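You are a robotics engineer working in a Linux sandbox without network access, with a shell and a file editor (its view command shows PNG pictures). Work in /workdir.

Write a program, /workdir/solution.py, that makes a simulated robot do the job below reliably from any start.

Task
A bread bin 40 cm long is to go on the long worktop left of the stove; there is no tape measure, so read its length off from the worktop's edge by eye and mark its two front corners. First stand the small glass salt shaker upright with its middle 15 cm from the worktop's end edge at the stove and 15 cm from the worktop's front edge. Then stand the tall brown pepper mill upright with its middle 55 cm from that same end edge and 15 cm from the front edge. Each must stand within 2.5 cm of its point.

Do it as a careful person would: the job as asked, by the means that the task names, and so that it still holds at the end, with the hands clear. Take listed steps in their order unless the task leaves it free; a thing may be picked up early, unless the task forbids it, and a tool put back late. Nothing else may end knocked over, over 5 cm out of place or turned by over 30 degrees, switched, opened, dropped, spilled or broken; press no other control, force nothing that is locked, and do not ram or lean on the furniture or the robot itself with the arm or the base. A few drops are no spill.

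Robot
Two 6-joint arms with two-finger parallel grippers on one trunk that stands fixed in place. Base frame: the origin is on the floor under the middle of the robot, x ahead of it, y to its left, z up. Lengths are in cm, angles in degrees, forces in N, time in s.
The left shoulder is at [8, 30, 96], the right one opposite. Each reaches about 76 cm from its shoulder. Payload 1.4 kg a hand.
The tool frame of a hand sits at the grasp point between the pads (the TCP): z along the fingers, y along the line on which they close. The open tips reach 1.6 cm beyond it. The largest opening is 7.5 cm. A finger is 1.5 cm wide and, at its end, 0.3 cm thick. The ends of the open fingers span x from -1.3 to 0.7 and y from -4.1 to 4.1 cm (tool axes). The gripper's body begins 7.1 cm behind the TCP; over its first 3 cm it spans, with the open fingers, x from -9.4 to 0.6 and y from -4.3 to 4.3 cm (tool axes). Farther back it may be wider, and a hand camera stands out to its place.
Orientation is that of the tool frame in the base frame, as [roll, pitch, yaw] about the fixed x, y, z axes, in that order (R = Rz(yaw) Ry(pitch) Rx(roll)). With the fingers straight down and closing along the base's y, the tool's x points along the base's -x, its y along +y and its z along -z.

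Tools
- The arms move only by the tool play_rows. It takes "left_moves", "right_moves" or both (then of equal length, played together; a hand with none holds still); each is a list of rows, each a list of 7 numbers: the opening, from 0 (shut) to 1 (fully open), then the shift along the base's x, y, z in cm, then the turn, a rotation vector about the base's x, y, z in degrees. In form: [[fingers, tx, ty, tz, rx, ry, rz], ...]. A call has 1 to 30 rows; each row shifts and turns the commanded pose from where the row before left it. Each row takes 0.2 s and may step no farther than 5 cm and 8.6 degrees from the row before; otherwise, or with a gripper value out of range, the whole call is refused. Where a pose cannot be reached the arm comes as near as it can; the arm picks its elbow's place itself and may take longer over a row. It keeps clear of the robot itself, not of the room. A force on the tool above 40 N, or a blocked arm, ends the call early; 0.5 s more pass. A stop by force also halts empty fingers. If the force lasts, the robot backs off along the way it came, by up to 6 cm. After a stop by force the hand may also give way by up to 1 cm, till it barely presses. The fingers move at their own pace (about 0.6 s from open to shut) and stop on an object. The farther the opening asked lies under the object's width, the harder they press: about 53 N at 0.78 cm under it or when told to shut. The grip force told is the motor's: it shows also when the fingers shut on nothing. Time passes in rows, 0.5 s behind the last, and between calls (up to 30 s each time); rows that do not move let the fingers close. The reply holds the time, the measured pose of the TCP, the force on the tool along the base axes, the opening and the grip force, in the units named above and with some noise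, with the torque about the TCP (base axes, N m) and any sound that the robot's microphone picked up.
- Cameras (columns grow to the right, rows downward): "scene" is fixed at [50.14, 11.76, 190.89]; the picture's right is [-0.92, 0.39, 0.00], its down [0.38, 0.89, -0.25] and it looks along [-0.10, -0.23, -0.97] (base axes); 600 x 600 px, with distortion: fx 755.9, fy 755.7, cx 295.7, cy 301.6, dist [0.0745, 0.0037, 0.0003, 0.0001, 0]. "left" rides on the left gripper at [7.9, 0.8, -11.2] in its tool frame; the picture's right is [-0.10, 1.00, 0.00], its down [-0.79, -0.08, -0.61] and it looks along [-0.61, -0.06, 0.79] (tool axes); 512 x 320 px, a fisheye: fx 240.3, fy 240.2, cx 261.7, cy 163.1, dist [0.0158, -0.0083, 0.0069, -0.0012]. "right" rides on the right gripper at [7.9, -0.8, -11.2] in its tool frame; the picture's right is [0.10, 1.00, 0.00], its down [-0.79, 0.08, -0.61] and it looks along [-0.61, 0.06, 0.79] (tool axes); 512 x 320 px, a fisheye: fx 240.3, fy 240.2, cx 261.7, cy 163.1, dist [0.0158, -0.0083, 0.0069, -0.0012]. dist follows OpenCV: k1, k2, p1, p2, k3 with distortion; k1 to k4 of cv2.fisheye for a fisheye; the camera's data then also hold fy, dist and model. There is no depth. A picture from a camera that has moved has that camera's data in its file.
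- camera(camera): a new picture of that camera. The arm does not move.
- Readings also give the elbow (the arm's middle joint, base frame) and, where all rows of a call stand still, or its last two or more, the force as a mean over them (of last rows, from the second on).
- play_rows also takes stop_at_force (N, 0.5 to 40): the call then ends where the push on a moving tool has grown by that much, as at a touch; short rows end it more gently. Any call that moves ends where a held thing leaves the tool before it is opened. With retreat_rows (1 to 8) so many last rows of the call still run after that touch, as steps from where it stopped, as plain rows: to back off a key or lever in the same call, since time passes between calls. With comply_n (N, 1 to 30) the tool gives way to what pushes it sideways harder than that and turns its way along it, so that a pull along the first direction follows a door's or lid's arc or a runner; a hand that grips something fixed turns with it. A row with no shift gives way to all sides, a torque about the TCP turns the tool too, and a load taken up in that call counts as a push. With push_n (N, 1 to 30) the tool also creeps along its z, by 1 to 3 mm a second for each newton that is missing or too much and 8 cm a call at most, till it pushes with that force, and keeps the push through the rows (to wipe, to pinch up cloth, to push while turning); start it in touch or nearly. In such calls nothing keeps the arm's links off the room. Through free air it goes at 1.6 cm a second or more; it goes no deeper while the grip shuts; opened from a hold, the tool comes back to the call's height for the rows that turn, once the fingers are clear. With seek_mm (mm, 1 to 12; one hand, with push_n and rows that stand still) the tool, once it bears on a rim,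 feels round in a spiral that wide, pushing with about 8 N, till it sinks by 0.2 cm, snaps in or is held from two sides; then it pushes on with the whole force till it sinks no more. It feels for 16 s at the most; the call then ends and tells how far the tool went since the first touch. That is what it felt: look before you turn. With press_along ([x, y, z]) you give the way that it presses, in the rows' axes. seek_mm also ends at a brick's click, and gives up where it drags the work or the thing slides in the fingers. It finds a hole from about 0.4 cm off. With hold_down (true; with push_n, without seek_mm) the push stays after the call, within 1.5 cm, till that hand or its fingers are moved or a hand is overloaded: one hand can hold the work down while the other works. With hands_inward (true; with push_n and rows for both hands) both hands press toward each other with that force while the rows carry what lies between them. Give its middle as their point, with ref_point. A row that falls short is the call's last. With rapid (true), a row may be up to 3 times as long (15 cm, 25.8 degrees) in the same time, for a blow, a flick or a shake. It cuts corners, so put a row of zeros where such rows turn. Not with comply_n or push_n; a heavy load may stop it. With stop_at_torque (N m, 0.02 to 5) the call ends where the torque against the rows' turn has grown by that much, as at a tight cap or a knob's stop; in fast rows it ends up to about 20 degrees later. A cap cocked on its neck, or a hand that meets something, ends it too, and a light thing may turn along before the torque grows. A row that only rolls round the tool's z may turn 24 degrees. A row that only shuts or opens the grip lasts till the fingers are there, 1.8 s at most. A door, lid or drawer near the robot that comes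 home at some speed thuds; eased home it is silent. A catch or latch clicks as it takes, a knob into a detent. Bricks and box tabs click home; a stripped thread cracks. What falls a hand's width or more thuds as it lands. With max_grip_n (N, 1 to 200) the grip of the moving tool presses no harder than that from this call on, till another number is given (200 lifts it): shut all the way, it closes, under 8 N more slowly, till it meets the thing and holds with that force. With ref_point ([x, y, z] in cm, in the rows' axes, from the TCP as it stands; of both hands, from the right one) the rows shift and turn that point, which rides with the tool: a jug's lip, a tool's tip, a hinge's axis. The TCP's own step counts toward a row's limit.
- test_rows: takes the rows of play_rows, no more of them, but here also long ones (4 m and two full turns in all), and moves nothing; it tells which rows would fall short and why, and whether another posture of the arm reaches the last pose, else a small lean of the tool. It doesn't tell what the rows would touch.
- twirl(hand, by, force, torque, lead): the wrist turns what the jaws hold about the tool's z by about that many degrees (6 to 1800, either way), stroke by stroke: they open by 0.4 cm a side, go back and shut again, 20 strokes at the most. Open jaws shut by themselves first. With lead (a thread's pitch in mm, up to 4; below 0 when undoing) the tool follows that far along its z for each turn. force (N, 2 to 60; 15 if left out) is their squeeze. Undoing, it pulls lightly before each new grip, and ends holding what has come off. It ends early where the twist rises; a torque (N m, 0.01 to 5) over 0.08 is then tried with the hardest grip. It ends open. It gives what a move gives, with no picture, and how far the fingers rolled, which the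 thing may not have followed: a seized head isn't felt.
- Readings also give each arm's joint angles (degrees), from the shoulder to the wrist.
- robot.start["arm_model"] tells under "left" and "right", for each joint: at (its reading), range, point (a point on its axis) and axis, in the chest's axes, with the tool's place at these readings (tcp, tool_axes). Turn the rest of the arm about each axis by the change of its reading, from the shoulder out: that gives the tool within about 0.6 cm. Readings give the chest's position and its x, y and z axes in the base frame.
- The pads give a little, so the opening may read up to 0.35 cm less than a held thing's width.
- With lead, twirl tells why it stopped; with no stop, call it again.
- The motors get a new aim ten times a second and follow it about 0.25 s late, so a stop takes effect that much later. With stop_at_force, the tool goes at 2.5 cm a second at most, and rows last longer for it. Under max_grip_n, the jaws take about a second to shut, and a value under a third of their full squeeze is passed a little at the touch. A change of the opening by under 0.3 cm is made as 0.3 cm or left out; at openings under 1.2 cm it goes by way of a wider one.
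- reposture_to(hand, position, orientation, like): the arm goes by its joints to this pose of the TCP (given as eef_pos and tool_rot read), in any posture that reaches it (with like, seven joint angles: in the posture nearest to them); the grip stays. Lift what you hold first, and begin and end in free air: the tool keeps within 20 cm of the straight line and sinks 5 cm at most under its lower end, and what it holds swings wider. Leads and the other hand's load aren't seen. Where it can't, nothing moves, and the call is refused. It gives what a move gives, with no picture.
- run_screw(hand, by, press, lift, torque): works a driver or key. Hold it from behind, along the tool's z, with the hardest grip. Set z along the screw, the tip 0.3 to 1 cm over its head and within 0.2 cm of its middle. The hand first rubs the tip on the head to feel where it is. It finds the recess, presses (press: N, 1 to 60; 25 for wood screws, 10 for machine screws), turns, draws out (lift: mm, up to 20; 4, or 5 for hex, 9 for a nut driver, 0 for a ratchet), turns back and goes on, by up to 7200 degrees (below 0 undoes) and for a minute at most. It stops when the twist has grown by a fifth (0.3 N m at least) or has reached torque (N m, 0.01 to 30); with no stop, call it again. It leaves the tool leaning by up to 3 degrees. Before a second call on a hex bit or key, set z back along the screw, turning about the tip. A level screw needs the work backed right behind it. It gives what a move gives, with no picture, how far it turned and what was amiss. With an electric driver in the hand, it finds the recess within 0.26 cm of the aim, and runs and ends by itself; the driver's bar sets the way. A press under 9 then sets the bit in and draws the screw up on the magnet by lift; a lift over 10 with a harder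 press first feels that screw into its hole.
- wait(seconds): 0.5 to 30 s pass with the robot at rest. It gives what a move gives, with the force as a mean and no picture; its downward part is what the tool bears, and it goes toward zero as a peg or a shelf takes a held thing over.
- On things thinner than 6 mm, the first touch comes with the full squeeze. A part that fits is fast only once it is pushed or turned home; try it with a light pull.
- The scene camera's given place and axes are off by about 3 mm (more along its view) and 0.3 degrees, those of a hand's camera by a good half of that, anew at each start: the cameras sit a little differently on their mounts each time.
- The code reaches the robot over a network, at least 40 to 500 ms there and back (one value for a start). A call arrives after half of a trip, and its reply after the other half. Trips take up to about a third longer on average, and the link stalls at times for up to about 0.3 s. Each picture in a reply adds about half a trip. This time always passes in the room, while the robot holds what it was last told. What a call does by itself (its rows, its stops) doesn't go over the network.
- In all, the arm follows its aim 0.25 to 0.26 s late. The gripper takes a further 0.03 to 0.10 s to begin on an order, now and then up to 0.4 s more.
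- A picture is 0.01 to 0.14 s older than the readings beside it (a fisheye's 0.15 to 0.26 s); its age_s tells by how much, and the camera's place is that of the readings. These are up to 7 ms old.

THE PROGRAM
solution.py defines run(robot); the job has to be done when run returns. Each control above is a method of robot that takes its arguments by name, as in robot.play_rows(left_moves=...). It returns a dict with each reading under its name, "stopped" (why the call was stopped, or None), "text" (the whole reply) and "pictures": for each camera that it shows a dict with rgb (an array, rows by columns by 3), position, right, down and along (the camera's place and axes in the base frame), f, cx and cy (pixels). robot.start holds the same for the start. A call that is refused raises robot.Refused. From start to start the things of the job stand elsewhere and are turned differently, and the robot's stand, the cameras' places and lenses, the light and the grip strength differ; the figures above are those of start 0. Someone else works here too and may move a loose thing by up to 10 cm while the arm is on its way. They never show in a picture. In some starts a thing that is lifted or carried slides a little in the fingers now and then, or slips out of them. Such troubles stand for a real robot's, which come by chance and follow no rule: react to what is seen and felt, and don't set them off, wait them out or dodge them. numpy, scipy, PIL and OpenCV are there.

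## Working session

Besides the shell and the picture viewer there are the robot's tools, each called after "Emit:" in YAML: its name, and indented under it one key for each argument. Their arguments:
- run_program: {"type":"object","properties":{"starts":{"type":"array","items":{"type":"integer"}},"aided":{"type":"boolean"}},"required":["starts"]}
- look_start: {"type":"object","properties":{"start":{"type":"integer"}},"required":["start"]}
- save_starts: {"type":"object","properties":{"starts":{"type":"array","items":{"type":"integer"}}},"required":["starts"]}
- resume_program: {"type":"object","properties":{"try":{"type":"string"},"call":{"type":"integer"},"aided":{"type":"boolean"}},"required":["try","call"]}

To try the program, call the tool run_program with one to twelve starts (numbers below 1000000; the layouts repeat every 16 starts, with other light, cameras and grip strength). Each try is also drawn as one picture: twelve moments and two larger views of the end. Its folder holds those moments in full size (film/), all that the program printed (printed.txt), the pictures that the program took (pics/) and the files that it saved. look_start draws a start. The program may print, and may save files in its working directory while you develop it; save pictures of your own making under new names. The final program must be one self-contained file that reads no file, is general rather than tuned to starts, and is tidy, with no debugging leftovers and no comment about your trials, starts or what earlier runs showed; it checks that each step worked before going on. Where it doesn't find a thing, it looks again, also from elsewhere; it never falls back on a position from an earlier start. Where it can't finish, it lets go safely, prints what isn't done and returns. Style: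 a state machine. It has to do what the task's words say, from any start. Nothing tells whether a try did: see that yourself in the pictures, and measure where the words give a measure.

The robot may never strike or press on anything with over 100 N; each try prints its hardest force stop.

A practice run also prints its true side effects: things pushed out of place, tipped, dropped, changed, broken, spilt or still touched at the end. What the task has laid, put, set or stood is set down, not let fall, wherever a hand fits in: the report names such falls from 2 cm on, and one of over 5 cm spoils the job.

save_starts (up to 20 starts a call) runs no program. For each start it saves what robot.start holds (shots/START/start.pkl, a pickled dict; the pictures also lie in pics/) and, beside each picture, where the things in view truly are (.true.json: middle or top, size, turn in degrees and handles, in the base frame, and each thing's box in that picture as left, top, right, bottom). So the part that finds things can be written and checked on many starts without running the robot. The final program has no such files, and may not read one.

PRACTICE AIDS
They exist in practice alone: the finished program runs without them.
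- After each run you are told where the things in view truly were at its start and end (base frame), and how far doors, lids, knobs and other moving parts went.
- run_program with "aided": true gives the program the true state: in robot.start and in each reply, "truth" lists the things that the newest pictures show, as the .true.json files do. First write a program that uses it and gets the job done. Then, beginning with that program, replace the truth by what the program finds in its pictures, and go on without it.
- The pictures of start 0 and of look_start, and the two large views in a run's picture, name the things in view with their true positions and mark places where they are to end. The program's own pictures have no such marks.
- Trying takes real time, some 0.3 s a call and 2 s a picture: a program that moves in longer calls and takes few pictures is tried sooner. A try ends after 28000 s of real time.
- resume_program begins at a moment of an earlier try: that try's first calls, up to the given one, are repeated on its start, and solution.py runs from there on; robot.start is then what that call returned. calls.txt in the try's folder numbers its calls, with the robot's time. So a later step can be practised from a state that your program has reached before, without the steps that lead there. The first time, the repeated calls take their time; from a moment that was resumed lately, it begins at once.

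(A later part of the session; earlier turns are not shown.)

Emit:
run_program:
  starts: [0,2,4,5,7,8,9,10,11,12,13,15]
  aided: true

```text
start 0: the program ran to its end; ended at 119 s after 80 calls; force stops 0; side effects: none; picture: runs/009_start0/film.png
truly, at the start (base frame, cm): salt shaker middle [54.7, -0.2, 95.8], turned 176.0 degrees; pepper mill middle [63.3, 8.3, 100.4], turned -48.0 degrees; back left burner knob middle [40.3, -51.5, 83.8], turned to 0.0 degrees (shut 0.0, open 165.0); front left burner knob middle [40.3, -61.5, 83.8], turned to 0.0 degrees (shut 0.0, open 165.0); burner grate middle [57.2, -60.0, 92.2], turned -90.0 degrees; right base cupboard door middle [45.9, 37.1, 51.5], turned to 0.0 degrees (shut 0.0, open 108.0); frying pan middle [52.9, -69.2, 97.8], turned -118.0 degrees; garlic dish middle [74.5, -30.0, 93.7], turned -90.0 degrees; top drawer middle [70.2, -12.9, 78.5], slid to 0.0 (shut 0.0, open 57.5)
truly, at the end (base frame, cm): salt shaker middle [56.3, -28.4, 95.8], turned 147.0 degrees; worktop top [77.0, 26.6, 91.4], turned -90.0 degrees; pepper mill middle [55.5, 11.9, 100.4], turned -47.0 degrees; back left burner knob middle [40.3, -51.5, 83.8], turned to 0.0 degrees (shut 0.0, open 165.0); front left burner knob middle [40.3, -61.5, 83.8], turned to 0.0 degrees (shut 0.0, open 165.0)
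truly, parts that move: back left burner knob turns from 0 (shut) to 165 (open) degrees: 0 at the start, 0 to 0 on the way, 0 at the end; front left burner knob turns from 0 (shut) to 165 (open) degrees: 0 at the start, 0 to 0 on the way, 0 at the end; right base cupboard door turns from 0 (shut) to 108 (open) degrees: 0 at the start, 0 to 0 on the way, 0 at the end; top drawer slides from 0 (shut) to 575 (open) mm: 0 at the start, 0 to 0 on the way, 0 at the end; second drawer slides from 0 (shut) to 575 (open) mm: 0 at the start, 0 to 0 on the way, 0 at the end; timer dial turns from 0 (shut) to 355 (open) degrees: 0 at the start, 0 to 0 on the way, 0 at the end
Done: the salt shaker stands 1.2 cm from its point.
Done: the pepper mill stands 0.4 cm from its point.
sta sur FULL FULL loc cho rep

start 2: the program ran to its end; ended at 86 s after 76 calls; force stops 0; side effects: none; picture: runs/009_start2/film.png
truly, at the start (base frame, cm): salt shaker middle [46.7, -9.6, 95.8], turned -171.0 degrees; worktop top [72.0, 36.6, 91.4], turned -90.0 degrees; pepper mill middle [46.4, 10.8, 100.4], turned 6.0 degrees; back left burner knob middle [35.3, -41.5, 83.8], turned to 0.0 degrees (shut 0.0, open 165.0); front left burner knob middle [35.3, -51.5, 83.8], turned to 0.0 degrees (shut 0.0, open 165.0); burner grate middle [52.2, -50.0, 92.2], turned -90.0 degrees; frying pan middle [47.9, -59.2, 97.8], turned -118.0 degrees; wooden spoon middle [50.2, -63.1, 98.5], turned -123.0 degrees; oven knob middle [35.3, -71.7, 83.8], turned to 0.0 degrees (shut 0.0, open 265.0); right base cupboard door middle [40.9, 47.1, 51.5], turned to 0.0 degrees (shut 0.0, open 108.0); garlic dish middle [69.5, -20.0, 93.7], turned -90.0 degrees
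truly, at the end (base frame, cm): salt shaker middle [50.2, -17.2, 95.8], turned 178.0 degrees; worktop top [72.0, 36.6, 91.4], turned -90.0 degrees; pepper mill middle [49.7, 21.1, 100.4], turned 21.0 degrees; back left burner knob middle [35.3, -41.5, 83.8], turned to 0.0 degrees (shut 0.0, open 165.0); front left burner knob middle [35.3, -51.5, 83.8], turned to 0.0 degrees (shut 0.0, open 165.0); frying pan middle [47.9, -59.2, 97.8], turned -118.0 degrees; burner grate middle [52.2, -50.0, 92.2], turned -90.0 degrees; wooden spoon middle [50.2, -63.1, 98.5], turned -123.0 degrees
truly, parts that move: back left burner knob turns from 0 (shut) to 165 (open) degrees: 0 at the start, 0 to 0 on the way, 0 at the end; front left burner knob turns from 0 (shut) to 165 (open) degrees: 0 at the start, 0 to 0 on the way, 0 at the end; oven knob turns from 0 (shut) to 265 (open) degrees: 0 at the start, 0 to 0 on the way, 0 at the end; right base cupboard door turns from 0 (shut) to 108 (open) degrees: 0 at the start, 0 to 0 on the way, 0 at the end; top drawer slides from 0 (shut) to 575 (open) mm: 0 at the start, 0 to 0 on the way, 0 at the end; second drawer slides from 0 (shut) to 575 (open) mm: 0 at the start, 0 to 0 on the way, 0 at the end
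Done: the salt shaker stands 0.8 cm from its point.
Done: the pepper mill stands 1.1 cm from its point.
sta sur FULL FULL loc cho rep

start 4: the program ran to its end; ended at 113 s after 78 calls; force stops 0; side effects: none; picture: runs/009_start4/film.png
truly, at the start (base frame, cm): salt shaker middle [59.7, 0.8, 95.8], turned 19.0 degrees; worktop top [82.0, 41.7, 91.4], turned -90.0 degrees; pepper mill middle [63.9, 13.1, 100.4], turned 138.0 degrees; back left burner knob middle [45.3, -36.5, 83.8], turned to 0.0 degrees (shut 0.0, open 165.0); front left burner knob middle [45.3, -46.5, 83.8], turned to 0.0 degrees (shut 0.0, open 165.0); burner grate middle [62.2, -45.0, 92.2], turned -90.0 degrees; frying pan middle [57.9, -54.2, 97.8], turned -118.0 degrees; wooden spoon middle [60.2, -58.1, 98.5], turned -123.0 degrees; oven knob middle [45.3, -66.7, 83.8], turned to 0.0 degrees (shut 0.0, open 265.0); garlic dish middle [79.5, -15.0, 93.7], turned -90.0 degrees; right base cupboard door middle [50.9, 52.1, 51.5], turned to 0.0 degrees (shut 0.0, open 108.0); chopping board middle [84.7, 31.0, 92.0], turned -87.0 degrees
truly, at the end (base frame, cm): salt shaker middle [60.8, -12.2, 95.8], turned 8.0 degrees; worktop top [82.0, 41.7, 91.4], turned -90.0 degrees; pepper mill middle [60.5, 26.8, 100.4], turned 151.0 degrees; back left burner knob middle [45.3, -36.5, 83.8], turned to 0.0 degrees (shut 0.0, open 165.0); front left burner knob middle [45.3, -46.5, 83.8], turned to 0.0 degrees (shut 0.0, open 165.0)
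truly, parts that move: back left burner knob turns from 0 (shut) to 165 (open) degrees: 0 at the start, 0 to 0 on the way, 0 at the end; front left burner knob turns from 0 (shut) to 165 (open) degrees: 0 at the start, 0 to 0 on the way, 0 at the end; oven knob turns from 0 (shut) to 265 (open) degrees: 0 at the start, 0 to 0 on the way, 0 at the end; right base cupboard door turns from 0 (shut) to 108 (open) degrees: 0 at the start, 0 to 0 on the way, 0 at the end; top drawer slides from 0 (shut) to 575 (open) mm: 0 at the start, 0 to 0 on the way, 0 at the end; second drawer slides from 0 (shut) to 575 (open) mm: 0 at the start, 0 to 0 on the way, 0 at the end
Done: the salt shaker stands 1.0 cm from its point.
Done: the pepper mill stands 0.5 cm from its point.
sta sur FULL FULL loc cho rep

start 5: the program ran to its end; ended at 161 s after 134 calls; force stops 0; side effects: none; picture: runs/009_start5/film.png
truly, at the start (base frame, cm): salt shaker middle [54.0, -3.5, 95.8], turned -79.0 degrees; worktop top [67.0, 36.6, 91.4], turned -90.0 degrees; pepper mill middle [49.9, 28.6, 100.4], turned 142.0 degrees; back left burner knob middle [30.3, -41.5, 83.8], turned to 0.0 degrees (shut 0.0, open 165.0); front left burner knob middle [30.3, -51.5, 83.8], turned to 0.0 degrees (shut 0.0, open 165.0); frying pan middle [42.9, -59.2, 97.8], turned -118.0 degrees; burner grate middle [47.2, -50.0, 92.2], turned -90.0 degrees; wooden spoon middle [45.2, -63.1, 98.5], turned -123.0 degrees; oven knob middle [30.3, -71.7, 83.8], turned to 0.0 degrees (shut 0.0, open 265.0); chopping board middle [69.7, 26.0, 92.0], turned -87.0 degrees; lemon middle [71.0, 36.0, 95.4], turned -60.0 degrees
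truly, at the end (base frame, cm): salt shaker middle [45.6, -18.4, 95.8], turned -129.0 degrees; worktop top [67.0, 36.6, 91.4], turned -90.0 degrees; pepper mill middle [45.4, 21.7, 100.4], turned 143.0 degrees; back left burner knob middle [30.3, -41.5, 83.8], turned to 0.0 degrees (shut 0.0, open 165.0); frying pan middle [42.9, -59.2, 97.8], turned -118.0 degrees; burner grate middle [47.2, -50.0, 92.2], turned -90.0 degrees; front left burner knob middle [30.3, -51.5, 83.8], turned to 0.0 degrees (shut 0.0, open 165.0); wooden spoon middle [45.2, -63.1, 98.5], turned -123.0 degrees
truly, parts that move: back left burner knob turns from 0 (shut) to 165 (open) degrees: 0 at the start, 0 to 0 on the way, 0 at the end; front left burner knob turns from 0 (shut) to 165 (open) degrees: 0 at the start, 0 to 0 on the way, 0 at the end; oven knob turns from 0 (shut) to 265 (open) degrees: 0 at the start, 0 to 0 on the way, 0 at the end; top drawer slides from 0 (shut) to 575 (open) mm: 0 at the start, 0 to 0 on the way, 0 at the end; second drawer slides from 0 (shut) to 575 (open) mm: 0 at the start, 0 to 0 on the way, 0 at the end; timer dial turns from 0 (shut) to 355 (open) degrees: 0 at the start, 0 to 0 on the way, 0 at the end
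Done: the salt shaker stands 0.4 cm from its point.
Done: the pepper mill stands 0.4 cm from its point.
sta sur FULL FULL FULL FULL loc cho rep

start 7: the program ran to its end; ended at 168 s after 137 calls; force stops 0; side effects: none; picture: runs/009_start7/film.png
truly, at the start (base frame, cm): salt shaker middle [55.6, -8.3, 95.8], turned -38.0 degrees; pepper mill middle [52.5, 20.3, 100.4], turned -125.0 degrees; back left burner knob middle [35.3, -36.5, 83.8], turned to 0.0 degrees (shut 0.0, open 165.0); front left burner knob middle [35.3, -46.5, 83.8], turned to 0.0 degrees (shut 0.0, open 165.0); burner grate middle [52.2, -45.0, 92.2], turned -90.0 degrees; frying pan middle [47.9, -54.2, 97.8], turned -118.0 degrees; oven knob middle [35.3, -66.7, 83.8], turned to 0.0 degrees (shut 0.0, open 265.0); wooden spoon middle [50.2, -58.1, 98.5], turned -123.0 degrees; right base cupboard door middle [40.9, 52.1, 51.5], turned to 0.0 degrees (shut 0.0, open 108.0)
truly, at the end (base frame, cm): salt shaker middle [50.4, -13.0, 95.8], turned -41.0 degrees; worktop top [72.0, 41.6, 91.4], turned -90.0 degrees; pepper mill middle [50.2, 26.7, 100.4], turned -120.0 degrees; back left burner knob middle [35.3, -36.5, 83.8], turned to 0.0 degrees (shut 0.0, open 165.0); front left burner knob middle [35.3, -46.5, 83.8], turned to 0.0 degrees (shut 0.0, open 165.0); frying pan middle [47.9, -54.2, 97.8], turned -118.0 degrees; burner grate middle [52.2, -45.0, 92.2], turned -90.0 degrees; wooden spoon middle [50.2, -58.1, 98.5], turned -123.0 degrees
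truly, parts that move: back left burner knob turns from 0 (shut) to 165 (open) degrees: 0 at the start, 0 to 0 on the way, 0 at the end; front left burner knob turns from 0 (shut) to 165 (open) degrees: 0 at the start, 0 to 0 on the way, 0 at the end; oven knob turns from 0 (shut) to 265 (open) degrees: 0 at the start, 0 to 0 on the way, 0 at the end; right base cupboard door turns from 0 (shut) to 108 (open) degrees: 0 at the start, 0 to 0 on the way, 0 at the end; top drawer slides from 0 (shut) to 575 (open) mm: 0 at the start, 0 to 0 on the way, 0 at the end; second drawer slides from 0 (shut) to 575 (open) mm: 0 at the start, 0 to 0 on the way, 0 at the end
Done: the salt shaker stands 0.3 cm from its point.
Done: the pepper mill stands 0.3 cm from its point.
sta sur FULL FULL FULL FULL loc cho rep

start 8: the program ran to its end; ended at 107 s after 80 calls; force stops 0; side effects: none; picture: runs/009_start8/film.png
truly, at the start (base frame, cm): salt shaker middle [58.8, -7.6, 95.8], turned 150.0 degrees; pepper mill middle [60.4, 9.1, 100.4], turned -53.0 degrees; back left burner knob middle [45.3, -46.5, 83.8], turned to 0.0 degrees (shut 0.0, open 165.0); front left burner knob middle [45.3, -56.5, 83.8], turned to 0.0 degrees (shut 0.0, open 165.0); burner grate middle [62.2, -55.0, 92.2], turned -90.0 degrees; frying pan middle [57.9, -64.2, 97.8], turned -118.0 degrees; garlic dish middle [79.5, -25.0, 93.7], turned -90.0 degrees; right base cupboard door middle [50.9, 42.1, 51.5], turned to 0.0 degrees (shut 0.0, open 108.0); wooden spoon middle [60.2, -68.1, 98.5], turned -123.0 degrees; chilli dish middle [78.5, -13.0, 93.7], turned -90.0 degrees; top drawer middle [75.2, -7.9, 78.5], slid to 0.0 (shut 0.0, open 57.5); chopping board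 middle [84.7, 21.0, 92.0], turned -87.0 degrees
truly, at the end (base frame, cm): salt shaker middle [60.4, -22.7, 95.8], turned 134.0 degrees; worktop top [82.0, 31.6, 91.4], turned -90.0 degrees; pepper mill middle [60.3, 15.8, 100.4], turned -46.0 degrees; back left burner knob middle [45.3, -46.5, 83.8], turned to 0.0 degrees (shut 0.0, open 165.0); front left burner knob middle [45.3, -56.5, 83.8], turned to 0.0 degrees (shut 0.0, open 165.0)
truly, parts that move: back left burner knob turns from 0 (shut) to 165 (open) degrees: 0 at the start, 0 to 0 on the way, 0 at the end; front left burner knob turns from 0 (shut) to 165 (open) degrees: 0 at the start, 0 to 0 on the way, 0 at the end; right base cupboard door turns from 0 (shut) to 108 (open) degrees: 0 at the start, 0 to 0 on the way, 0 at the end; top drawer slides from 0 (shut) to 575 (open) mm: 0 at the start, 0 to 0 on the way, 0 at the end; second drawer slides from 0 (shut) to 575 (open) mm: 0 at the start, 0 to 0 on the way, 0 at the end
Done: the salt shaker stands 0.4 cm from its point.
Done: the pepper mill stands 0.9 cm from its point.
sta sur FULL FULL loc cho rep

start 9: the program ran to its end; ended at 105 s after 77 calls; force stops 0; side effects: none; picture: runs/009_start9/film.png
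truly, at the start (base frame, cm): salt shaker middle [50.2, -2.8, 95.8], turned 157.0 degrees; worktop top [72.0, 41.6, 91.4], turned -90.0 degrees; pepper mill middle [56.1, 14.3, 100.4], turned 145.0 degrees; back left burner knob middle [35.3, -36.5, 83.8], turned to 0.0 degrees (shut 0.0, open 165.0); front left burner knob middle [35.3, -46.5, 83.8], turned to 0.0 degrees (shut 0.0, open 165.0); burner grate middle [52.2, -45.0, 92.2], turned -90.0 degrees; frying pan middle [47.9, -54.2, 97.8], turned -118.0 degrees; oven knob middle [35.3, -66.7, 83.8], turned to 0.0 degrees (shut 0.0, open 265.0); wooden spoon middle [50.2, -58.1, 98.5], turned -123.0 degrees; right base cupboard door middle [40.9, 52.1, 51.5], turned to 0.0 degrees (shut 0.0, open 108.0)
truly, at the end (base frame, cm): salt shaker middle [50.4, -13.2, 95.8], turned 146.0 degrees; worktop top [72.0, 41.6, 91.4], turned -90.0 degrees; pepper mill middle [50.5, 26.5, 100.4], turned 157.0 degrees; back left burner knob middle [35.3, -36.5, 83.8], turned to 0.0 degrees (shut 0.0, open 165.0); front left burner knob middle [35.3, -46.5, 83.8], turned to 0.0 degrees (shut 0.0, open 165.0); frying pan middle [47.9, -54.2, 97.8], turned -118.0 degrees; burner grate middle [52.2, -45.0, 92.2], turned -90.0 degrees; wooden spoon middle [50.2, -58.1, 98.5], turned -123.0 degrees
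truly, parts that move: back left burner knob turns from 0 (shut) to 165 (open) degrees: 0 at the start, 0 to 0 on the way, 0 at the end; front left burner knob turns from 0 (shut) to 165 (open) degrees: 0 at the start, 0 to 0 on the way, 0 at the end; oven knob turns from 0 (shut) to 265 (open) degrees: 0 at the start, 0 to 0 on the way, 0 at the end; right base cupboard door turns from 0 (shut) to 108 (open) degrees: 0 at the start, 0 to 0 on the way, 0 at the end; top drawer slides from 0 (shut) to 575 (open) mm: 0 at the start, 0 to 0 on the way, 0 at the end; second drawer slides from 0 (shut) to 575 (open) mm: 0 at the start, 0 to 0 on the way, 0 at the end
Done: the salt shaker stands 0.4 cm from its point.
Done: the pepper mill stands 0.5 cm from its point.
sta sur FULL FULL loc cho rep

start 10: the program ran to its end; ended at 90 s after 76 calls; force stops 0; side effects: none; picture: runs/009_start10/film.png
truly, at the start (base frame, cm): salt shaker middle [53.7, -1.9, 95.8], turned 159.0 degrees; worktop top [72.0, 41.6, 91.4], turned -90.0 degrees; pepper mill middle [53.4, 13.4, 100.4], turned 107.0 degrees; back left burner knob middle [35.3, -36.5, 83.8], turned to 0.0 degrees (shut 0.0, open 165.0); front left burner knob middle [35.3, -46.5, 83.8], turned to 0.0 degrees (shut 0.0, open 165.0); burner grate middle [52.2, -45.0, 92.2], turned -90.0 degrees; frying pan middle [47.9, -54.2, 97.8], turned -118.0 degrees; oven knob middle [35.3, -66.7, 83.8], turned to 0.0 degrees (shut 0.0, open 265.0); wooden spoon middle [50.2, -58.1, 98.5], turned -123.0 degrees; right base cupboard door middle [40.9, 52.1, 51.5], turned to 0.0 degrees (shut 0.0, open 108.0)
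truly, at the end (base frame, cm): salt shaker middle [50.7, -13.0, 95.8], turned 150.0 degrees; worktop top [72.0, 41.6, 91.4], turned -90.0 degrees; pepper mill middle [50.4, 26.2, 100.4], turned 122.0 degrees; back left burner knob middle [35.3, -36.5, 83.8], turned to 0.0 degrees (shut 0.0, open 165.0); front left burner knob middle [35.3, -46.5, 83.8], turned to 0.0 degrees (shut 0.0, open 165.0); frying pan middle [47.9, -54.2, 97.8], turned -118.0 degrees; burner grate middle [52.2, -45.0, 92.2], turned -90.0 degrees; wooden spoon middle [50.2, -58.1, 98.5], turned -123.0 degrees
truly, parts that move: back left burner knob turns from 0 (shut) to 165 (open) degrees: 0 at the start, 0 to 0 on the way, 0 at the end; front left burner knob turns from 0 (shut) to 165 (open) degrees: 0 at the start, 0 to 0 on the way, 0 at the end; oven knob turns from 0 (shut) to 265 (open) degrees: 0 at the start, 0 to 0 on the way, 0 at the end; right base cupboard door turns from 0 (shut) to 108 (open) degrees: 0 at the start, 0 to 0 on the way, 0 at the end; top drawer slides from 0 (shut) to 575 (open) mm: 0 at the start, 0 to 0 on the way, 0 at the end; second drawer slides from 0 (shut) to 575 (open) mm: 0 at the start, 0 to 0 on the way, 0 at the end
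Done: the salt shaker stands 0.5 cm from its point.
Done: the pepper mill stands 0.6 cm from its point.
sta sur FULL FULL loc cho rep

start 11: the program ran to its end; ended at 138 s after 104 calls; force stops 0; side effects: none; picture: runs/009_start11/film.png
truly, at the start (base frame, cm): salt shaker middle [53.3, -6.5, 95.8], turned -98.0 degrees; pepper mill middle [56.6, 13.4, 100.4], turned 155.0 degrees; back left burner knob middle [35.3, -46.5, 83.8], turned to 0.0 degrees (shut 0.0, open 165.0); front left burner knob middle [35.3, -56.5, 83.8], turned to 0.0 degrees (shut 0.0, open 165.0); burner grate middle [52.2, -55.0, 92.2], turned -90.0 degrees; frying pan middle [47.9, -64.2, 97.8], turned -118.0 degrees; wooden spoon middle [50.2, -68.1, 98.5], turned -123.0 degrees; right base cupboard door middle [40.9, 42.1, 51.5], turned to 0.0 degrees (shut 0.0, open 108.0); oven knob middle [35.3, -76.7, 83.8], turned to 0.0 degrees (shut 0.0, open 265.0); garlic dish middle [69.5, -25.0, 93.7], turned -90.0 degrees
truly, at the end (base frame, cm): salt shaker middle [51.1, -22.5, 95.8], turned -112.0 degrees; worktop top [72.0, 31.6, 91.4], turned -90.0 degrees; pepper mill middle [50.5, 16.7, 100.4], turned 157.0 degrees; back left burner knob middle [35.3, -46.5, 83.8], turned to 0.0 degrees (shut 0.0, open 165.0); front left burner knob middle [35.3, -56.5, 83.8], turned to 0.0 degrees (shut 0.0, open 165.0); frying pan middle [47.9, -64.2, 97.8], turned -118.0 degrees; burner grate middle [52.2, -55.0, 92.2], turned -90.0 degrees; wooden spoon middle [50.2, -68.1, 98.5], turned -123.0 degrees
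truly, parts that move: back left burner knob turns from 0 (shut) to 165 (open) degrees: 0 at the start, 0 to 0 on the way, 0 at the end; front left burner knob turns from 0 (shut) to 165 (open) degrees: 0 at the start, 0 to 0 on the way, 0 at the end; right base cupboard door turns from 0 (shut) to 108 (open) degrees: 0 at the start, 0 to 0 on the way, 0 at the end; oven knob turns from 0 (shut) to 265 (open) degrees: 0 at the start, 0 to 0 on the way, 0 at the end; top drawer slides from 0 (shut) to 575 (open) mm: 0 at the start, 0 to 0 on the way, 0 at the end; second drawer slides from 0 (shut) to 575 (open) mm: 0 at the start, 0 to 0 on the way, 0 at the end
Done: the salt shaker stands 1.3 cm from its point.
Done: the pepper mill stands 0.6 cm from its point.
sta sur FULL FULL FULL loc cho rep

start 12: the program ran to its end; ended at 150 s after 107 calls; force stops 0; side effects: none; picture: runs/009_start12/film.png
truly, at the start (base frame, cm): salt shaker middle [44.9, -4.2, 95.8], turned 91.0 degrees; worktop top [72.0, 31.6, 91.4], turned -90.0 degrees; pepper mill middle [58.1, -1.3, 100.4], turned 157.0 degrees; back left burner knob middle [35.3, -46.5, 83.8], turned to 0.0 degrees (shut 0.0, open 165.0); front left burner knob middle [35.3, -56.5, 83.8], turned to 0.0 degrees (shut 0.0, open 165.0); burner grate middle [52.2, -55.0, 92.2], turned -90.0 degrees; frying pan middle [47.9, -64.2, 97.8], turned -118.0 degrees; wooden spoon middle [50.2, -68.1, 98.5], turned -123.0 degrees; oven knob middle [35.3, -76.7, 83.8], turned to 0.0 degrees (shut 0.0, open 265.0); right base cupboard door middle [40.9, 42.1, 51.5], turned to 0.0 degrees (shut 0.0, open 108.0); garlic dish middle [69.5, -25.0, 93.7], turned -90.0 degrees; chopping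 board middle [74.7, 21.0, 92.0], turned -87.0 degrees
truly, at the end (base frame, cm): salt shaker middle [51.1, -23.6, 95.8], turned 71.0 degrees; worktop top [72.0, 31.6, 91.4], turned -90.0 degrees; pepper mill middle [50.1, 16.9, 100.4], turned 173.0 degrees; back left burner knob middle [35.3, -46.5, 83.8], turned to 0.0 degrees (shut 0.0, open 165.0); front left burner knob middle [35.3, -56.5, 83.8], turned to 0.0 degrees (shut 0.0, open 165.0); frying pan middle [47.9, -64.2, 97.8], turned -118.0 degrees; burner grate middle [52.2, -55.0, 92.2], turned -90.0 degrees; wooden spoon middle [50.2, -68.1, 98.5], turned -123.0 degrees
truly, parts that move: back left burner knob turns from 0 (shut) to 165 (open) degrees: 0 at the start, 0 to 0 on the way, 0 at the end; front left burner knob turns from 0 (shut) to 165 (open) degrees: 0 at the start, 0 to 0 on the way, 0 at the end; oven knob turns from 0 (shut) to 265 (open) degrees: 0 at the start, 0 to 0 on the way, 0 at the end; right base cupboard door turns from 0 (shut) to 108 (open) degrees: 0 at the start, 0 to 0 on the way, 0 at the end; top drawer slides from 0 (shut) to 575 (open) mm: 0 at the start, 0 to 0 on the way, 0 at the end; second drawer slides from 0 (shut) to 575 (open) mm: 0 at the start, 0 to 0 on the way, 0 at the end
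Done: the salt shaker stands 0.9 cm from its point.
Done: the pepper mill stands 0.3 cm from its point.
sta sur FULL FULL FULL loc cho rep

start 13: the program ran to its end; ended at 125 s after 104 calls; force stops 0; side effects: none; picture: runs/009_start13/film.png
truly, at the start (base frame, cm): salt shaker middle [53.7, -6.6, 95.8], turned 171.0 degrees; worktop top [82.0, 31.6, 91.4], turned -90.0 degrees; pepper mill middle [58.6, 9.3, 100.4], turned 155.0 degrees; back left burner knob middle [45.3, -46.5, 83.8], turned to 0.0 degrees (shut 0.0, open 165.0); front left burner knob middle [45.3, -56.5, 83.8], turned to 0.0 degrees (shut 0.0, open 165.0); burner grate middle [62.2, -55.0, 92.2], turned -90.0 degrees; frying pan middle [57.9, -64.2, 97.8], turned -118.0 degrees; garlic dish middle [79.5, -25.0, 93.7], turned -90.0 degrees; right base cupboard door middle [50.9, 42.1, 51.5], turned to 0.0 degrees (shut 0.0, open 108.0); wooden spoon middle [60.2, -68.1, 98.5], turned -123.0 degrees; chilli dish middle [78.5, -13.0, 93.7], turned -90.0 degrees; top drawer middle [75.2, -7.9, 78.5], slid to 0.0 (shut 0.0, open 57.5); chopping board middle [84.7, 21.0, 92.0], turned -87.0 degrees
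truly, at the end (base frame, cm): salt shaker middle [60.1, -23.3, 95.8], turned 151.0 degrees; worktop top [82.0, 31.6, 91.4], turned -90.0 degrees; pepper mill middle [60.1, 16.0, 100.4], turned 162.0 degrees; back left burner knob middle [45.3, -46.5, 83.8], turned to 0.0 degrees (shut 0.0, open 165.0); front left burner knob middle [45.3, -56.5, 83.8], turned to 0.0 degrees (shut 0.0, open 165.0)
truly, parts that move: back left burner knob turns from 0 (shut) to 165 (open) degrees: 0 at the start, 0 to 0 on the way, 0 at the end; front left burner knob turns from 0 (shut) to 165 (open) degrees: 0 at the start, 0 to 0 on the way, 0 at the end; right base cupboard door turns from 0 (shut) to 108 (open) degrees: 0 at the start, 0 to 0 on the way, 0 at the end; top drawer slides from 0 (shut) to 575 (open) mm: 0 at the start, 0 to 0 on the way, 0 at the end; second drawer slides from 0 (shut) to 575 (open) mm: 0 at the start, 0 to 0 on the way, 0 at the end
Done: the salt shaker stands 0.1 cm from its point.
Done: the pepper mill stands 0.6 cm from its point.
sta sur FULL FULL FULL loc cho rep

start 15: the program ran to its end; ended at 109 s after 77 calls; force stops 0; side effects: none; picture: runs/009_start15/film.png
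truly, at the start (base frame, cm): salt shaker middle [51.0, -0.5, 95.8], turned 11.0 degrees; worktop top [72.0, 36.6, 91.4], turned -90.0 degrees; pepper mill middle [58.5, 21.6, 100.4], turned -90.0 degrees; back left burner knob middle [35.3, -41.5, 83.8], turned to 0.0 degrees (shut 0.0, open 165.0); front left burner knob middle [35.3, -51.5, 83.8], turned to 0.0 degrees (shut 0.0, open 165.0); burner grate middle [52.2, -50.0, 92.2], turned -90.0 degrees; frying pan middle [47.9, -59.2, 97.8], turned -118.0 degrees; wooden spoon middle [50.2, -63.1, 98.5], turned -123.0 degrees; oven knob middle [35.3, -71.7, 83.8], turned to 0.0 degrees (shut 0.0, open 265.0); right base cupboard door middle [40.9, 47.1, 51.5], turned to 0.0 degrees (shut 0.0, open 108.0); garlic dish middle [69.5, -20.0, 93.7], turned -90.0 degrees
truly, at the end (base frame, cm): salt shaker middle [50.7, -18.2, 95.8], turned -8.0 degrees; worktop top [72.0, 36.6, 91.4], turned -90.0 degrees; pepper mill middle [50.7, 22.2, 100.4], turned -91.0 degrees; back left burner knob middle [35.3, -41.5, 83.8], turned to 0.0 degrees (shut 0.0, open 165.0); front left burner knob middle [35.3, -51.5, 83.8], turned to 0.0 degrees (shut 0.0, open 165.0); frying pan middle [47.9, -59.2, 97.8], turned -118.0 degrees; burner grate middle [52.2, -50.0, 92.2], turned -90.0 degrees; wooden spoon middle [50.2, -63.1, 98.5], turned -123.0 degrees
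truly, parts that move: back left burner knob turns from 0 (shut) to 165 (open) degrees: 0 at the start, 0 to 0 on the way, 0 at the end; front left burner knob turns from 0 (shut) to 165 (open) degrees: 0 at the start, 0 to 0 on the way, 0 at the end; oven knob turns from 0 (shut) to 265 (open) degrees: 0 at the start, 0 to 0 on the way, 0 at the end; right base cupboard door turns from 0 (shut) to 108 (open) degrees: 0 at the start, 0 to 0 on the way, 0 at the end; top drawer slides from 0 (shut) to 575 (open) mm: 0 at the start, 0 to 0 on the way, 0 at the end; second drawer slides from 0 (shut) to 575 (open) mm: 0 at the start, 0 to 0 on the way, 0 at the end
Done: the salt shaker stands 0.6 cm from its point.
Done: the pepper mill stands 0.6 cm from its point.
sta sur FULL FULL loc cho rep
```

```bash
cd /workdir && ls && wc -l src/* && cat build.sh && ls runs | tail -30
```

```text
__pycache__
build.sh
dev
pics
runs
shots
solution.py
src
start0
  294 src/a_vision.py
  185 src/b_things.py
  332 src/c_arm.py
  309 src/d_job.py
   66 src/z_dev.py
 1186 total
cd /workdir; cat src/a_vision.py src/b_things.py src/c_arm.py src/d_job.py > dev/sol.py; cp dev/sol.py solution.py; [ "$1" = dev ] && cat src/z_dev.py >> solution.py; python3 -m py_compile solution.py
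005_start0
006_start1
006_start14
006_start3
006_start6
007_start0
008_start1
008_start14
008_start3
008_start6
009_start0
009_start10
009_start11
009_start12
009_start13
009_start15
009_start2
009_start4
009_start5
009_start7
009_start8
009_start9
```

```bash
cd /workdir && cat src/d_job.py src/z_dev.py
```

```text
# --- The job ---

class State(Enum):
    START = auto()
    SURVEY = auto()
    LOCATE = auto()
    CHOOSE = auto()
    SEARCH = auto()
    APPROACH = auto()
    GRASP = auto()
    CARRY = auto()
    SET_DOWN = auto()
    RELEASE = auto()
    WITHDRAW = auto()
    REPORT = auto()
    END = auto()


class Job:
    """The state machine: the method of each state returns the next state."""

    ORDER = (SHAKER, MILL)
    GOOD, FAIR = 1.3, 2.0  # measured distances from its point: to be aimed for, and to be left alone at last
    SEEN_FROM_ABOVE, SEEN_FROM_THE_SIDE = 0.4, 0.42
    MOST_TRIES, MOST_SEARCHES, MOST_STOPS = 20, 4, 12

    def __init__(self, robot):
        self.robot = robot
        self.left, self.right = self.arms = Arm(robot, "left"), Arm(robot, "right")
        self.arm = self.right  # the arm at work
        self.neutral = self.worktop = self.planner = None
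        self.standing, self.last_seen = {}, {}
        self.not_there = []  # (thing, foot) where a hand camera did not find it
        self.tolerance = {thing: self.GOOD for thing in self.ORDER}
        self.wanted = self.plan = None
        self.grasp_lead = self.grasp_width = None
        self.tries = self.searches = self.stops = 0

    def run(self):
        state = State.START
        while state is not State.END:
            try:
                state = getattr(self, state.name.lower())()
            except Interrupted as stop:
                print(f"{state.name} was interrupted: {stop}")
                self.arm = stop.arm
                state = self.after_stop(state)

    def after_stop(self, state):
        self.stops += 1
        if state is State.CARRY and self.holds():
            return State.SET_DOWN
        if state in (State.GRASP, State.CARRY, State.SET_DOWN):
            return State.RELEASE
        if state is State.APPROACH:
            self.planner.setbacks.append((40.0, self.plan.pick))
        if self.stops > self.MOST_STOPS and state in (State.RELEASE, State.WITHDRAW):
            return State.REPORT
        return State.RELEASE if state is State.RELEASE else State.WITHDRAW

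    # Looking

    def scene(self):
        picture = Picture(self.robot.camera(camera="scene")["pictures"]["scene"])
        for arm in self.arms:
            arm.hide_in(picture)
        if self.neutral is not None:
            picture.set_neutral(self.neutral)
        return picture

    def scenes(self):
        """Scene pictures with the parked arms swung this way and that."""
        yield self.scene()
        for swing in (60.0, 25.0, -5.0):
            for arm in self.arms:
                arm.park(swing)
            yield self.scene()

    def park_arms(self):
        for arm in self.arms:
            if level_distance(arm.position, arm.parking_place()) > 3.0:
                arm.park()

    def trust(self, thing, foot):
        """How far a sighting fits what is known: the last place of the thing, and looks that were in vain."""
        moved = level_distance(foot, self.last_seen[thing]) if thing in self.last_seen else 10.0
        in_vain = sum(other is thing and level_distance(foot, place) < 2.0 for other, place in self.not_there)
        return np.interp(moved, [2.5, 4.0, 12.0, 16.0], [1.7, 1.0, 1.0, 0.7]) * 0.5 ** in_vain

    def sightings(self, scene, least):
        found = {}
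        for thing in (MILL, SHAKER):
            likeness, foot = max(((likeness * self.trust(thing, foot), foot)
                                  for likeness, foot in sightings_from_above(scene, self.worktop, thing)),
                                 key=lambda sighting: sighting[0])
            if likeness > least:
                found[thing] = foot
                scene.hide(thing.hull(foot, 0.15))
        return found

    def anything_moved(self, things):
        found = self.sightings(self.scene(), 0.75)
        return any(level_distance(found[thing], self.standing[thing]) > 2.0 for thing in things if thing in found)

    def miss(self, thing):
        return level_distance(self.standing[thing], self.worktop.point(*thing.goal))

    def holds(self):
        narrowest, widest = self.plan.pick.thing.grip_widths
        return narrowest < self.arm.width < widest

    # The states

    def start(self):
        """Raise the hands from in front of the cupboards and fold them out of the scene camera's view."""
        for arm in self.arms:
            arm.shift(max(TOP + 11.0 - arm.position[2], 0.0) * UP, speed=3.5)
            arm.park()
        return State.SURVEY

    def survey(self):
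        """Measure the worktop's front edge and its end at the stove."""
        for scene in self.scenes():
            edge = find_front_edge(scene)
            if edge is None:
                continue
            yaw, front = edge
            for arm in self.arms:
                arm.look(yaw)
            end = find_end_edge(scene, yaw, front)
            if end is None:
                end = self.end_edge_by_hand(scene, yaw, front)
            if end is not None:
                self.neutral = worktop_tone(scene, yaw, front)
                self.worktop = Worktop(yaw, front, end)
                self.planner = Planner(self.worktop, self.arms)
                return State.LOCATE
        return State.REPORT

    def end_edge_by_hand(self, scene, yaw, front):
        """Look for the end edge with the right hand's camera, tied to the scene picture by the speckle."""
        arm, end = self.right, None
        arm.park()
        for along in (-22.0, -34.0, -10.0):
            arm.go(turn(yaw) @ [min(front + 2.0, 38.0), along, TOP + 17.0], hand_axes(yaw, 66.0))
            picture = arm.look(yaw)
            end = find_end_edge(picture, yaw, front) if register(picture, scene, yaw, front) else None
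            if end is not None:
                break
        arm.park()
        return end

    def locate(self):
        """Measure where the two things stand, and what else is on the worktop."""
        self.park_arms()
        self.standing = {}
        for scene in self.scenes():
            self.standing = self.sightings(scene, self.SEEN_FROM_ABOVE) | self.standing
            for thing, foot in self.standing.items():
                scene.hide(thing.hull(foot, 1.2))
            if len(self.standing) == len(self.ORDER):
                break
        self.worktop.map_clutter(scene)
        self.park_arms()
        return State.CHOOSE

    def choose(self):
        """Plan for the first thing that is not on its point."""
        self.last_seen |= self.standing
        for self.wanted in self.ORDER:
            if self.wanted not in self.standing:
                return State.SEARCH
        for thing in self.ORDER:
            if self.miss(thing) < self.tolerance[thing]:
                self.tolerance[thing] = self.FAIR
                continue
            self.tries += 1
            if self.tries > self.MOST_TRIES or self.stops > self.MOST_STOPS:
                break
            goal = self.worktop.point(*thing.goal)
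            self.plan = (self.planner.plan(thing, goal, self.standing)
                         or self.planner.detour(thing, goal, self.standing))
            if self.plan is None:
                break
            self.arm = self.plan.pick.arm
            return State.APPROACH
        return State.REPORT

    def search(self):
        """Look along the worktop with the hand cameras for a thing that the scene camera does not show."""
        self.searches += 1
        if self.searches > self.MOST_SEARCHES:
            return State.REPORT
        thing, yaw, scene = self.wanted, self.worktop.yaw, self.scene()
        cells = self.worktop.grid(6.0)[1:7, 1:].reshape(-1, 3)
        for arm, swing in product(self.arms, (-35.0, 10.0)):
            arm.offset = np.zeros(3)
            arm.park(swing, reach=24.0, dip=55.0)
            picture = arm.look(yaw)
            register(picture, scene, yaw, self.worktop.front)
            arm.park()
            in_view = np.isfinite(picture.sample(cells + 4.0 * UP)[:, 0]) & (level_distance(cells, picture.position) < 55.0)
            fits = [fit_from_the_side(picture, thing, cell, 3.6) for cell in cells[in_view]]
            fits = [(likeness * self.trust(thing, foot) ** 0.2, foot) for likeness, foot in fits]
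            likeness, foot = max(fits, key=lambda fit: fit[0], default=(0.0, None))
            if likeness > 0.48:
                sight = foot - picture.position
                self.standing[thing] = picture.position + sight * (TOP - picture.position[2]) / sight[2]
                return State.CHOOSE
        return State.LOCATE

    def approach(self):
        """Close in on the thing in steps, steering by the hand camera."""
        arm, pick = self.arm, self.plan.pick
        arm.offset = np.zeros(3)
        arm.go(pick.way[0], pick.axes)
        arm.look(self.worktop.yaw)
        if self.anything_moved(self.standing):
            return State.WITHDRAW
        arm.go(pick.hand_place(STAND_OFFS[0]), pick.axes, speed=2.5)
        doubt = 4.0
        for stand_off in STAND_OFFS:
            for _ in range(4):
                arm.settle(pick.hand_place(stand_off), pick.axes, within=0.3 + 0.08 * stand_off)
                likeness, seen = fit_from_the_side(arm.look(self.worktop.yaw), pick.thing, pick.foot, doubt)
                offset = arm.offset + pick.foot - seen
                if likeness < self.SEEN_FROM_THE_SIDE or np.linalg.norm(offset) > 5.0:
                    if stand_off == STAND_OFFS[0]:
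                        self.not_there.append((pick.thing, pick.foot))
                    self.planner.setbacks.append((10.0, pick))
                    return State.WITHDRAW
                arm.offset, doubt = offset, 2.0
                if np.linalg.norm(pick.hand_place(stand_off) - arm.position) < 0.65 + 0.2 * stand_off:
                    break
        aside, ahead, above = np.abs((pick.hand_place() - arm.position) @ turn(pick.heading - 90.0))
        if aside > 0.9 or ahead > 0.9 or above > 1.5:
            self.planner.setbacks.append((20.0, pick))
            return State.WITHDRAW
        return State.GRASP

    def grasp(self):
        """Shut the fingers; go on if they hold the thing and its way is still as planned."""
        self.arm.grip(0.0)
        self.grasp_lead, self.grasp_width = self.arm.lead, self.arm.width
        others = [thing for thing in self.standing if thing is not self.plan.pick.thing]
        return State.CARRY if self.holds() and not self.anything_moved(others) else State.RELEASE

    def carry(self):
        """Lift the thing a little and take it to its place, leg by leg. If it slides, stand it down there."""
        arm, path, thing = self.arm, self.plan.path, self.plan.pick.thing
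        height = arm.position[2] + LIFT
        for _ in range(4):
            if height - arm.position[2] > 0.7:
                arm.shift((height - arm.position[2]) * UP, speed=1.0)
        for first in range(0, len(path) - 1, 4):
            if abs(arm.width - self.grasp_width) > 0.11:
                return State.SET_DOWN if self.holds() else State.RELEASE
            leg = np.diff(path[first:first + 5], axis=0)
            leg[0, 2] += np.clip(height - arm.position[2], -1.0, 1.0)
            self.last_seen[thing] = at_height(path[first], TOP)
            arm.play([[0.0, *step[:3], 0.0, 0.0, step[3]] for step in leg])
        self.tolerance[thing] = min(self.tolerance[thing] + 0.2, self.FAIR)
        self.last_seen[thing] = self.plan.place.foot
        return State.SET_DOWN

    def set_down(self):
        """Lower the thing till the worktop bears it: the command sinks and the hand does not."""
        arm = self.arm
        for _ in range(16):
            before = arm.position[2]
            arm.shift(-0.7 * UP)
            pressed = self.grasp_lead[2] - arm.lead[2]
            if before - arm.position[2] < 0.22 and pressed > 0.5:
                arm.shift((pressed - 0.2) * UP)
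                break
        return State.RELEASE

    def release(self):
        self.arm.grip(1.0)
        return State.WITHDRAW

    def withdraw(self):
        """Draw the open hand back, raise it and park it."""
        arm = self.arm
        here, clear, high = arm.way_out(arm.position, arm.heading)
        arm.shift(clear - here)
        arm.go(high, hand_axes(arm.heading, 40.0))
        arm.park()
        if self.worktop is None:
            return State.START if self.stops <= self.MOST_STOPS else State.REPORT
        return State.LOCATE

    def report(self):
        if self.worktop is None:
            print("Not done: the worktop's corner at the stove could not be measured; nothing was moved.")
            return State.END
        for thing in self.ORDER:
            if thing not in self.standing:
                print(f"Not done: the {thing.name} was not found standing on the worktop.")
            else:
                verdict = "Done" if self.miss(thing) < self.FAIR else "Not done"
                print(f"{verdict}: the {thing.name} stands {self.miss(thing):.1f} cm from its point.")
        return State.END


def run(robot):
    Job(robot).run()


# ---- development harness ----
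import pickle as _pk, time as _time, traceback as _tb, builtins as _bi
_LOG = []
_FITS = []
_F = open("trace.txt", "w")
def _t(*a): _bi.print(len(_LOG), *a, file=_F, flush=True)
def print(*a): _t(*a); _bi.print(str(a[0])[:110])
def _r(v): return np.round(v, 2).tolist()
class _Spy:
    def __init__(s, r): s._r = r; s.start = r.start; s.Refused = r.Refused; s.T = {}; s.t = 0; s.see(r.start)
    def see(s, r):
        for t in r.get("truth", []) or []:
            if t["name"] in ("salt shaker", "pepper mill"):
                old = s.T.get(t["name"])
                if old is None or np.linalg.norm(np.subtract(old["centre"], t["centre"])) > .25:
                    _t("   TRUTH", s.t, t["name"], t["centre"], t["tilt"])
                    s.T[t["name"]] = t
    def __getattr__(s, name):
        f = getattr(s._r, name)
        def call(**kw):
            r = f(**kw); s.t = r.get("t", s.t)
            _LOG.append((name, kw, r)); s.see(r)
            ex = [l for l in r["text"].splitlines() if not l.startswith(("t:", "left_", "right_", "chest", "right joints allow", "left joints allow", "taken", "every row", "stops so far"))]
            if ex: _t("   TEXT", s.t, str(ex)[:260])
            return r
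        return call
_fit = fit_from_the_side
def fit_from_the_side(picture, thing, expected, doubt):
    out = _fit(picture, thing, expected, doubt)
    if doubt != 3.6 or out[0] > .42:
        _t("  fit", round(out[0], 2), _r(expected - out[1]))
        _FITS.append(dict(lens=picture.lens, position=picture.position, axes=picture.axes, hidden=np.packbits(np.isnan(picture.tones[..., 0])), name=thing.name, expected=expected, doubt=doubt, out=out[::-1], call=len(_LOG)))
    return out
_sf = sightings_from_above
def sightings_from_above(picture, worktop, thing):
    out = _sf(picture, worktop, thing)
    _t("  above", thing.name, [(round(float(l), 2), _r(f[:2])) for l, f in out if l > .3])
    return out
_SEQ = []
def _wrap(name):
    f = getattr(Job, name)
    def g(self):
        _t(name.upper()); _SEQ.append(name[:3])
        out = f(self); a = self.arm
        if name == "survey" and self.worktop: _t("  worktop", _r([self.worktop.yaw, self.worktop.front, self.worktop.end]))
        if name == "choose":
            _t("  off", {t.name: _r((p - self.worktop.point(*t.goal))[:2]) for t, p in self.standing.items()})
            p = self.plan
            if out is State.APPROACH: _t("  plan", p.pick.thing.name, a.side, _r([p.pick.dip, p.pick.heading, p.place.heading, p.cost, len(p.path)]), _r(p.place.foot))
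        if name in ("approach", "grasp", "carry", "set_down"):
            st = self.plan.pick if name in ("approach", "grasp") else self.plan.place
            _t("  width", a.width, "lead", _r(a.lead), "miss", _r(a.position - st.hand_place()), "offset", _r(a.offset), "twist", _r(Rotation.from_matrix(a.twist.matrix).as_rotvec(degrees=True)))
        return out
    setattr(Job, name, g)
for _s in State:
    if _s is not State.END: _wrap(_s.name.lower())
_run = run
def run(robot):
    try:
        _run(_Spy(robot))
    except Exception:
        _bi.print(_tb.format_exc())
    _bi.print(" ".join(_SEQ).replace("loc cho app gra car set rel wit", "FULL"))
    _pk.dump(dict(log=_LOG, fits=_FITS), open("log.pkl", "wb"))
```

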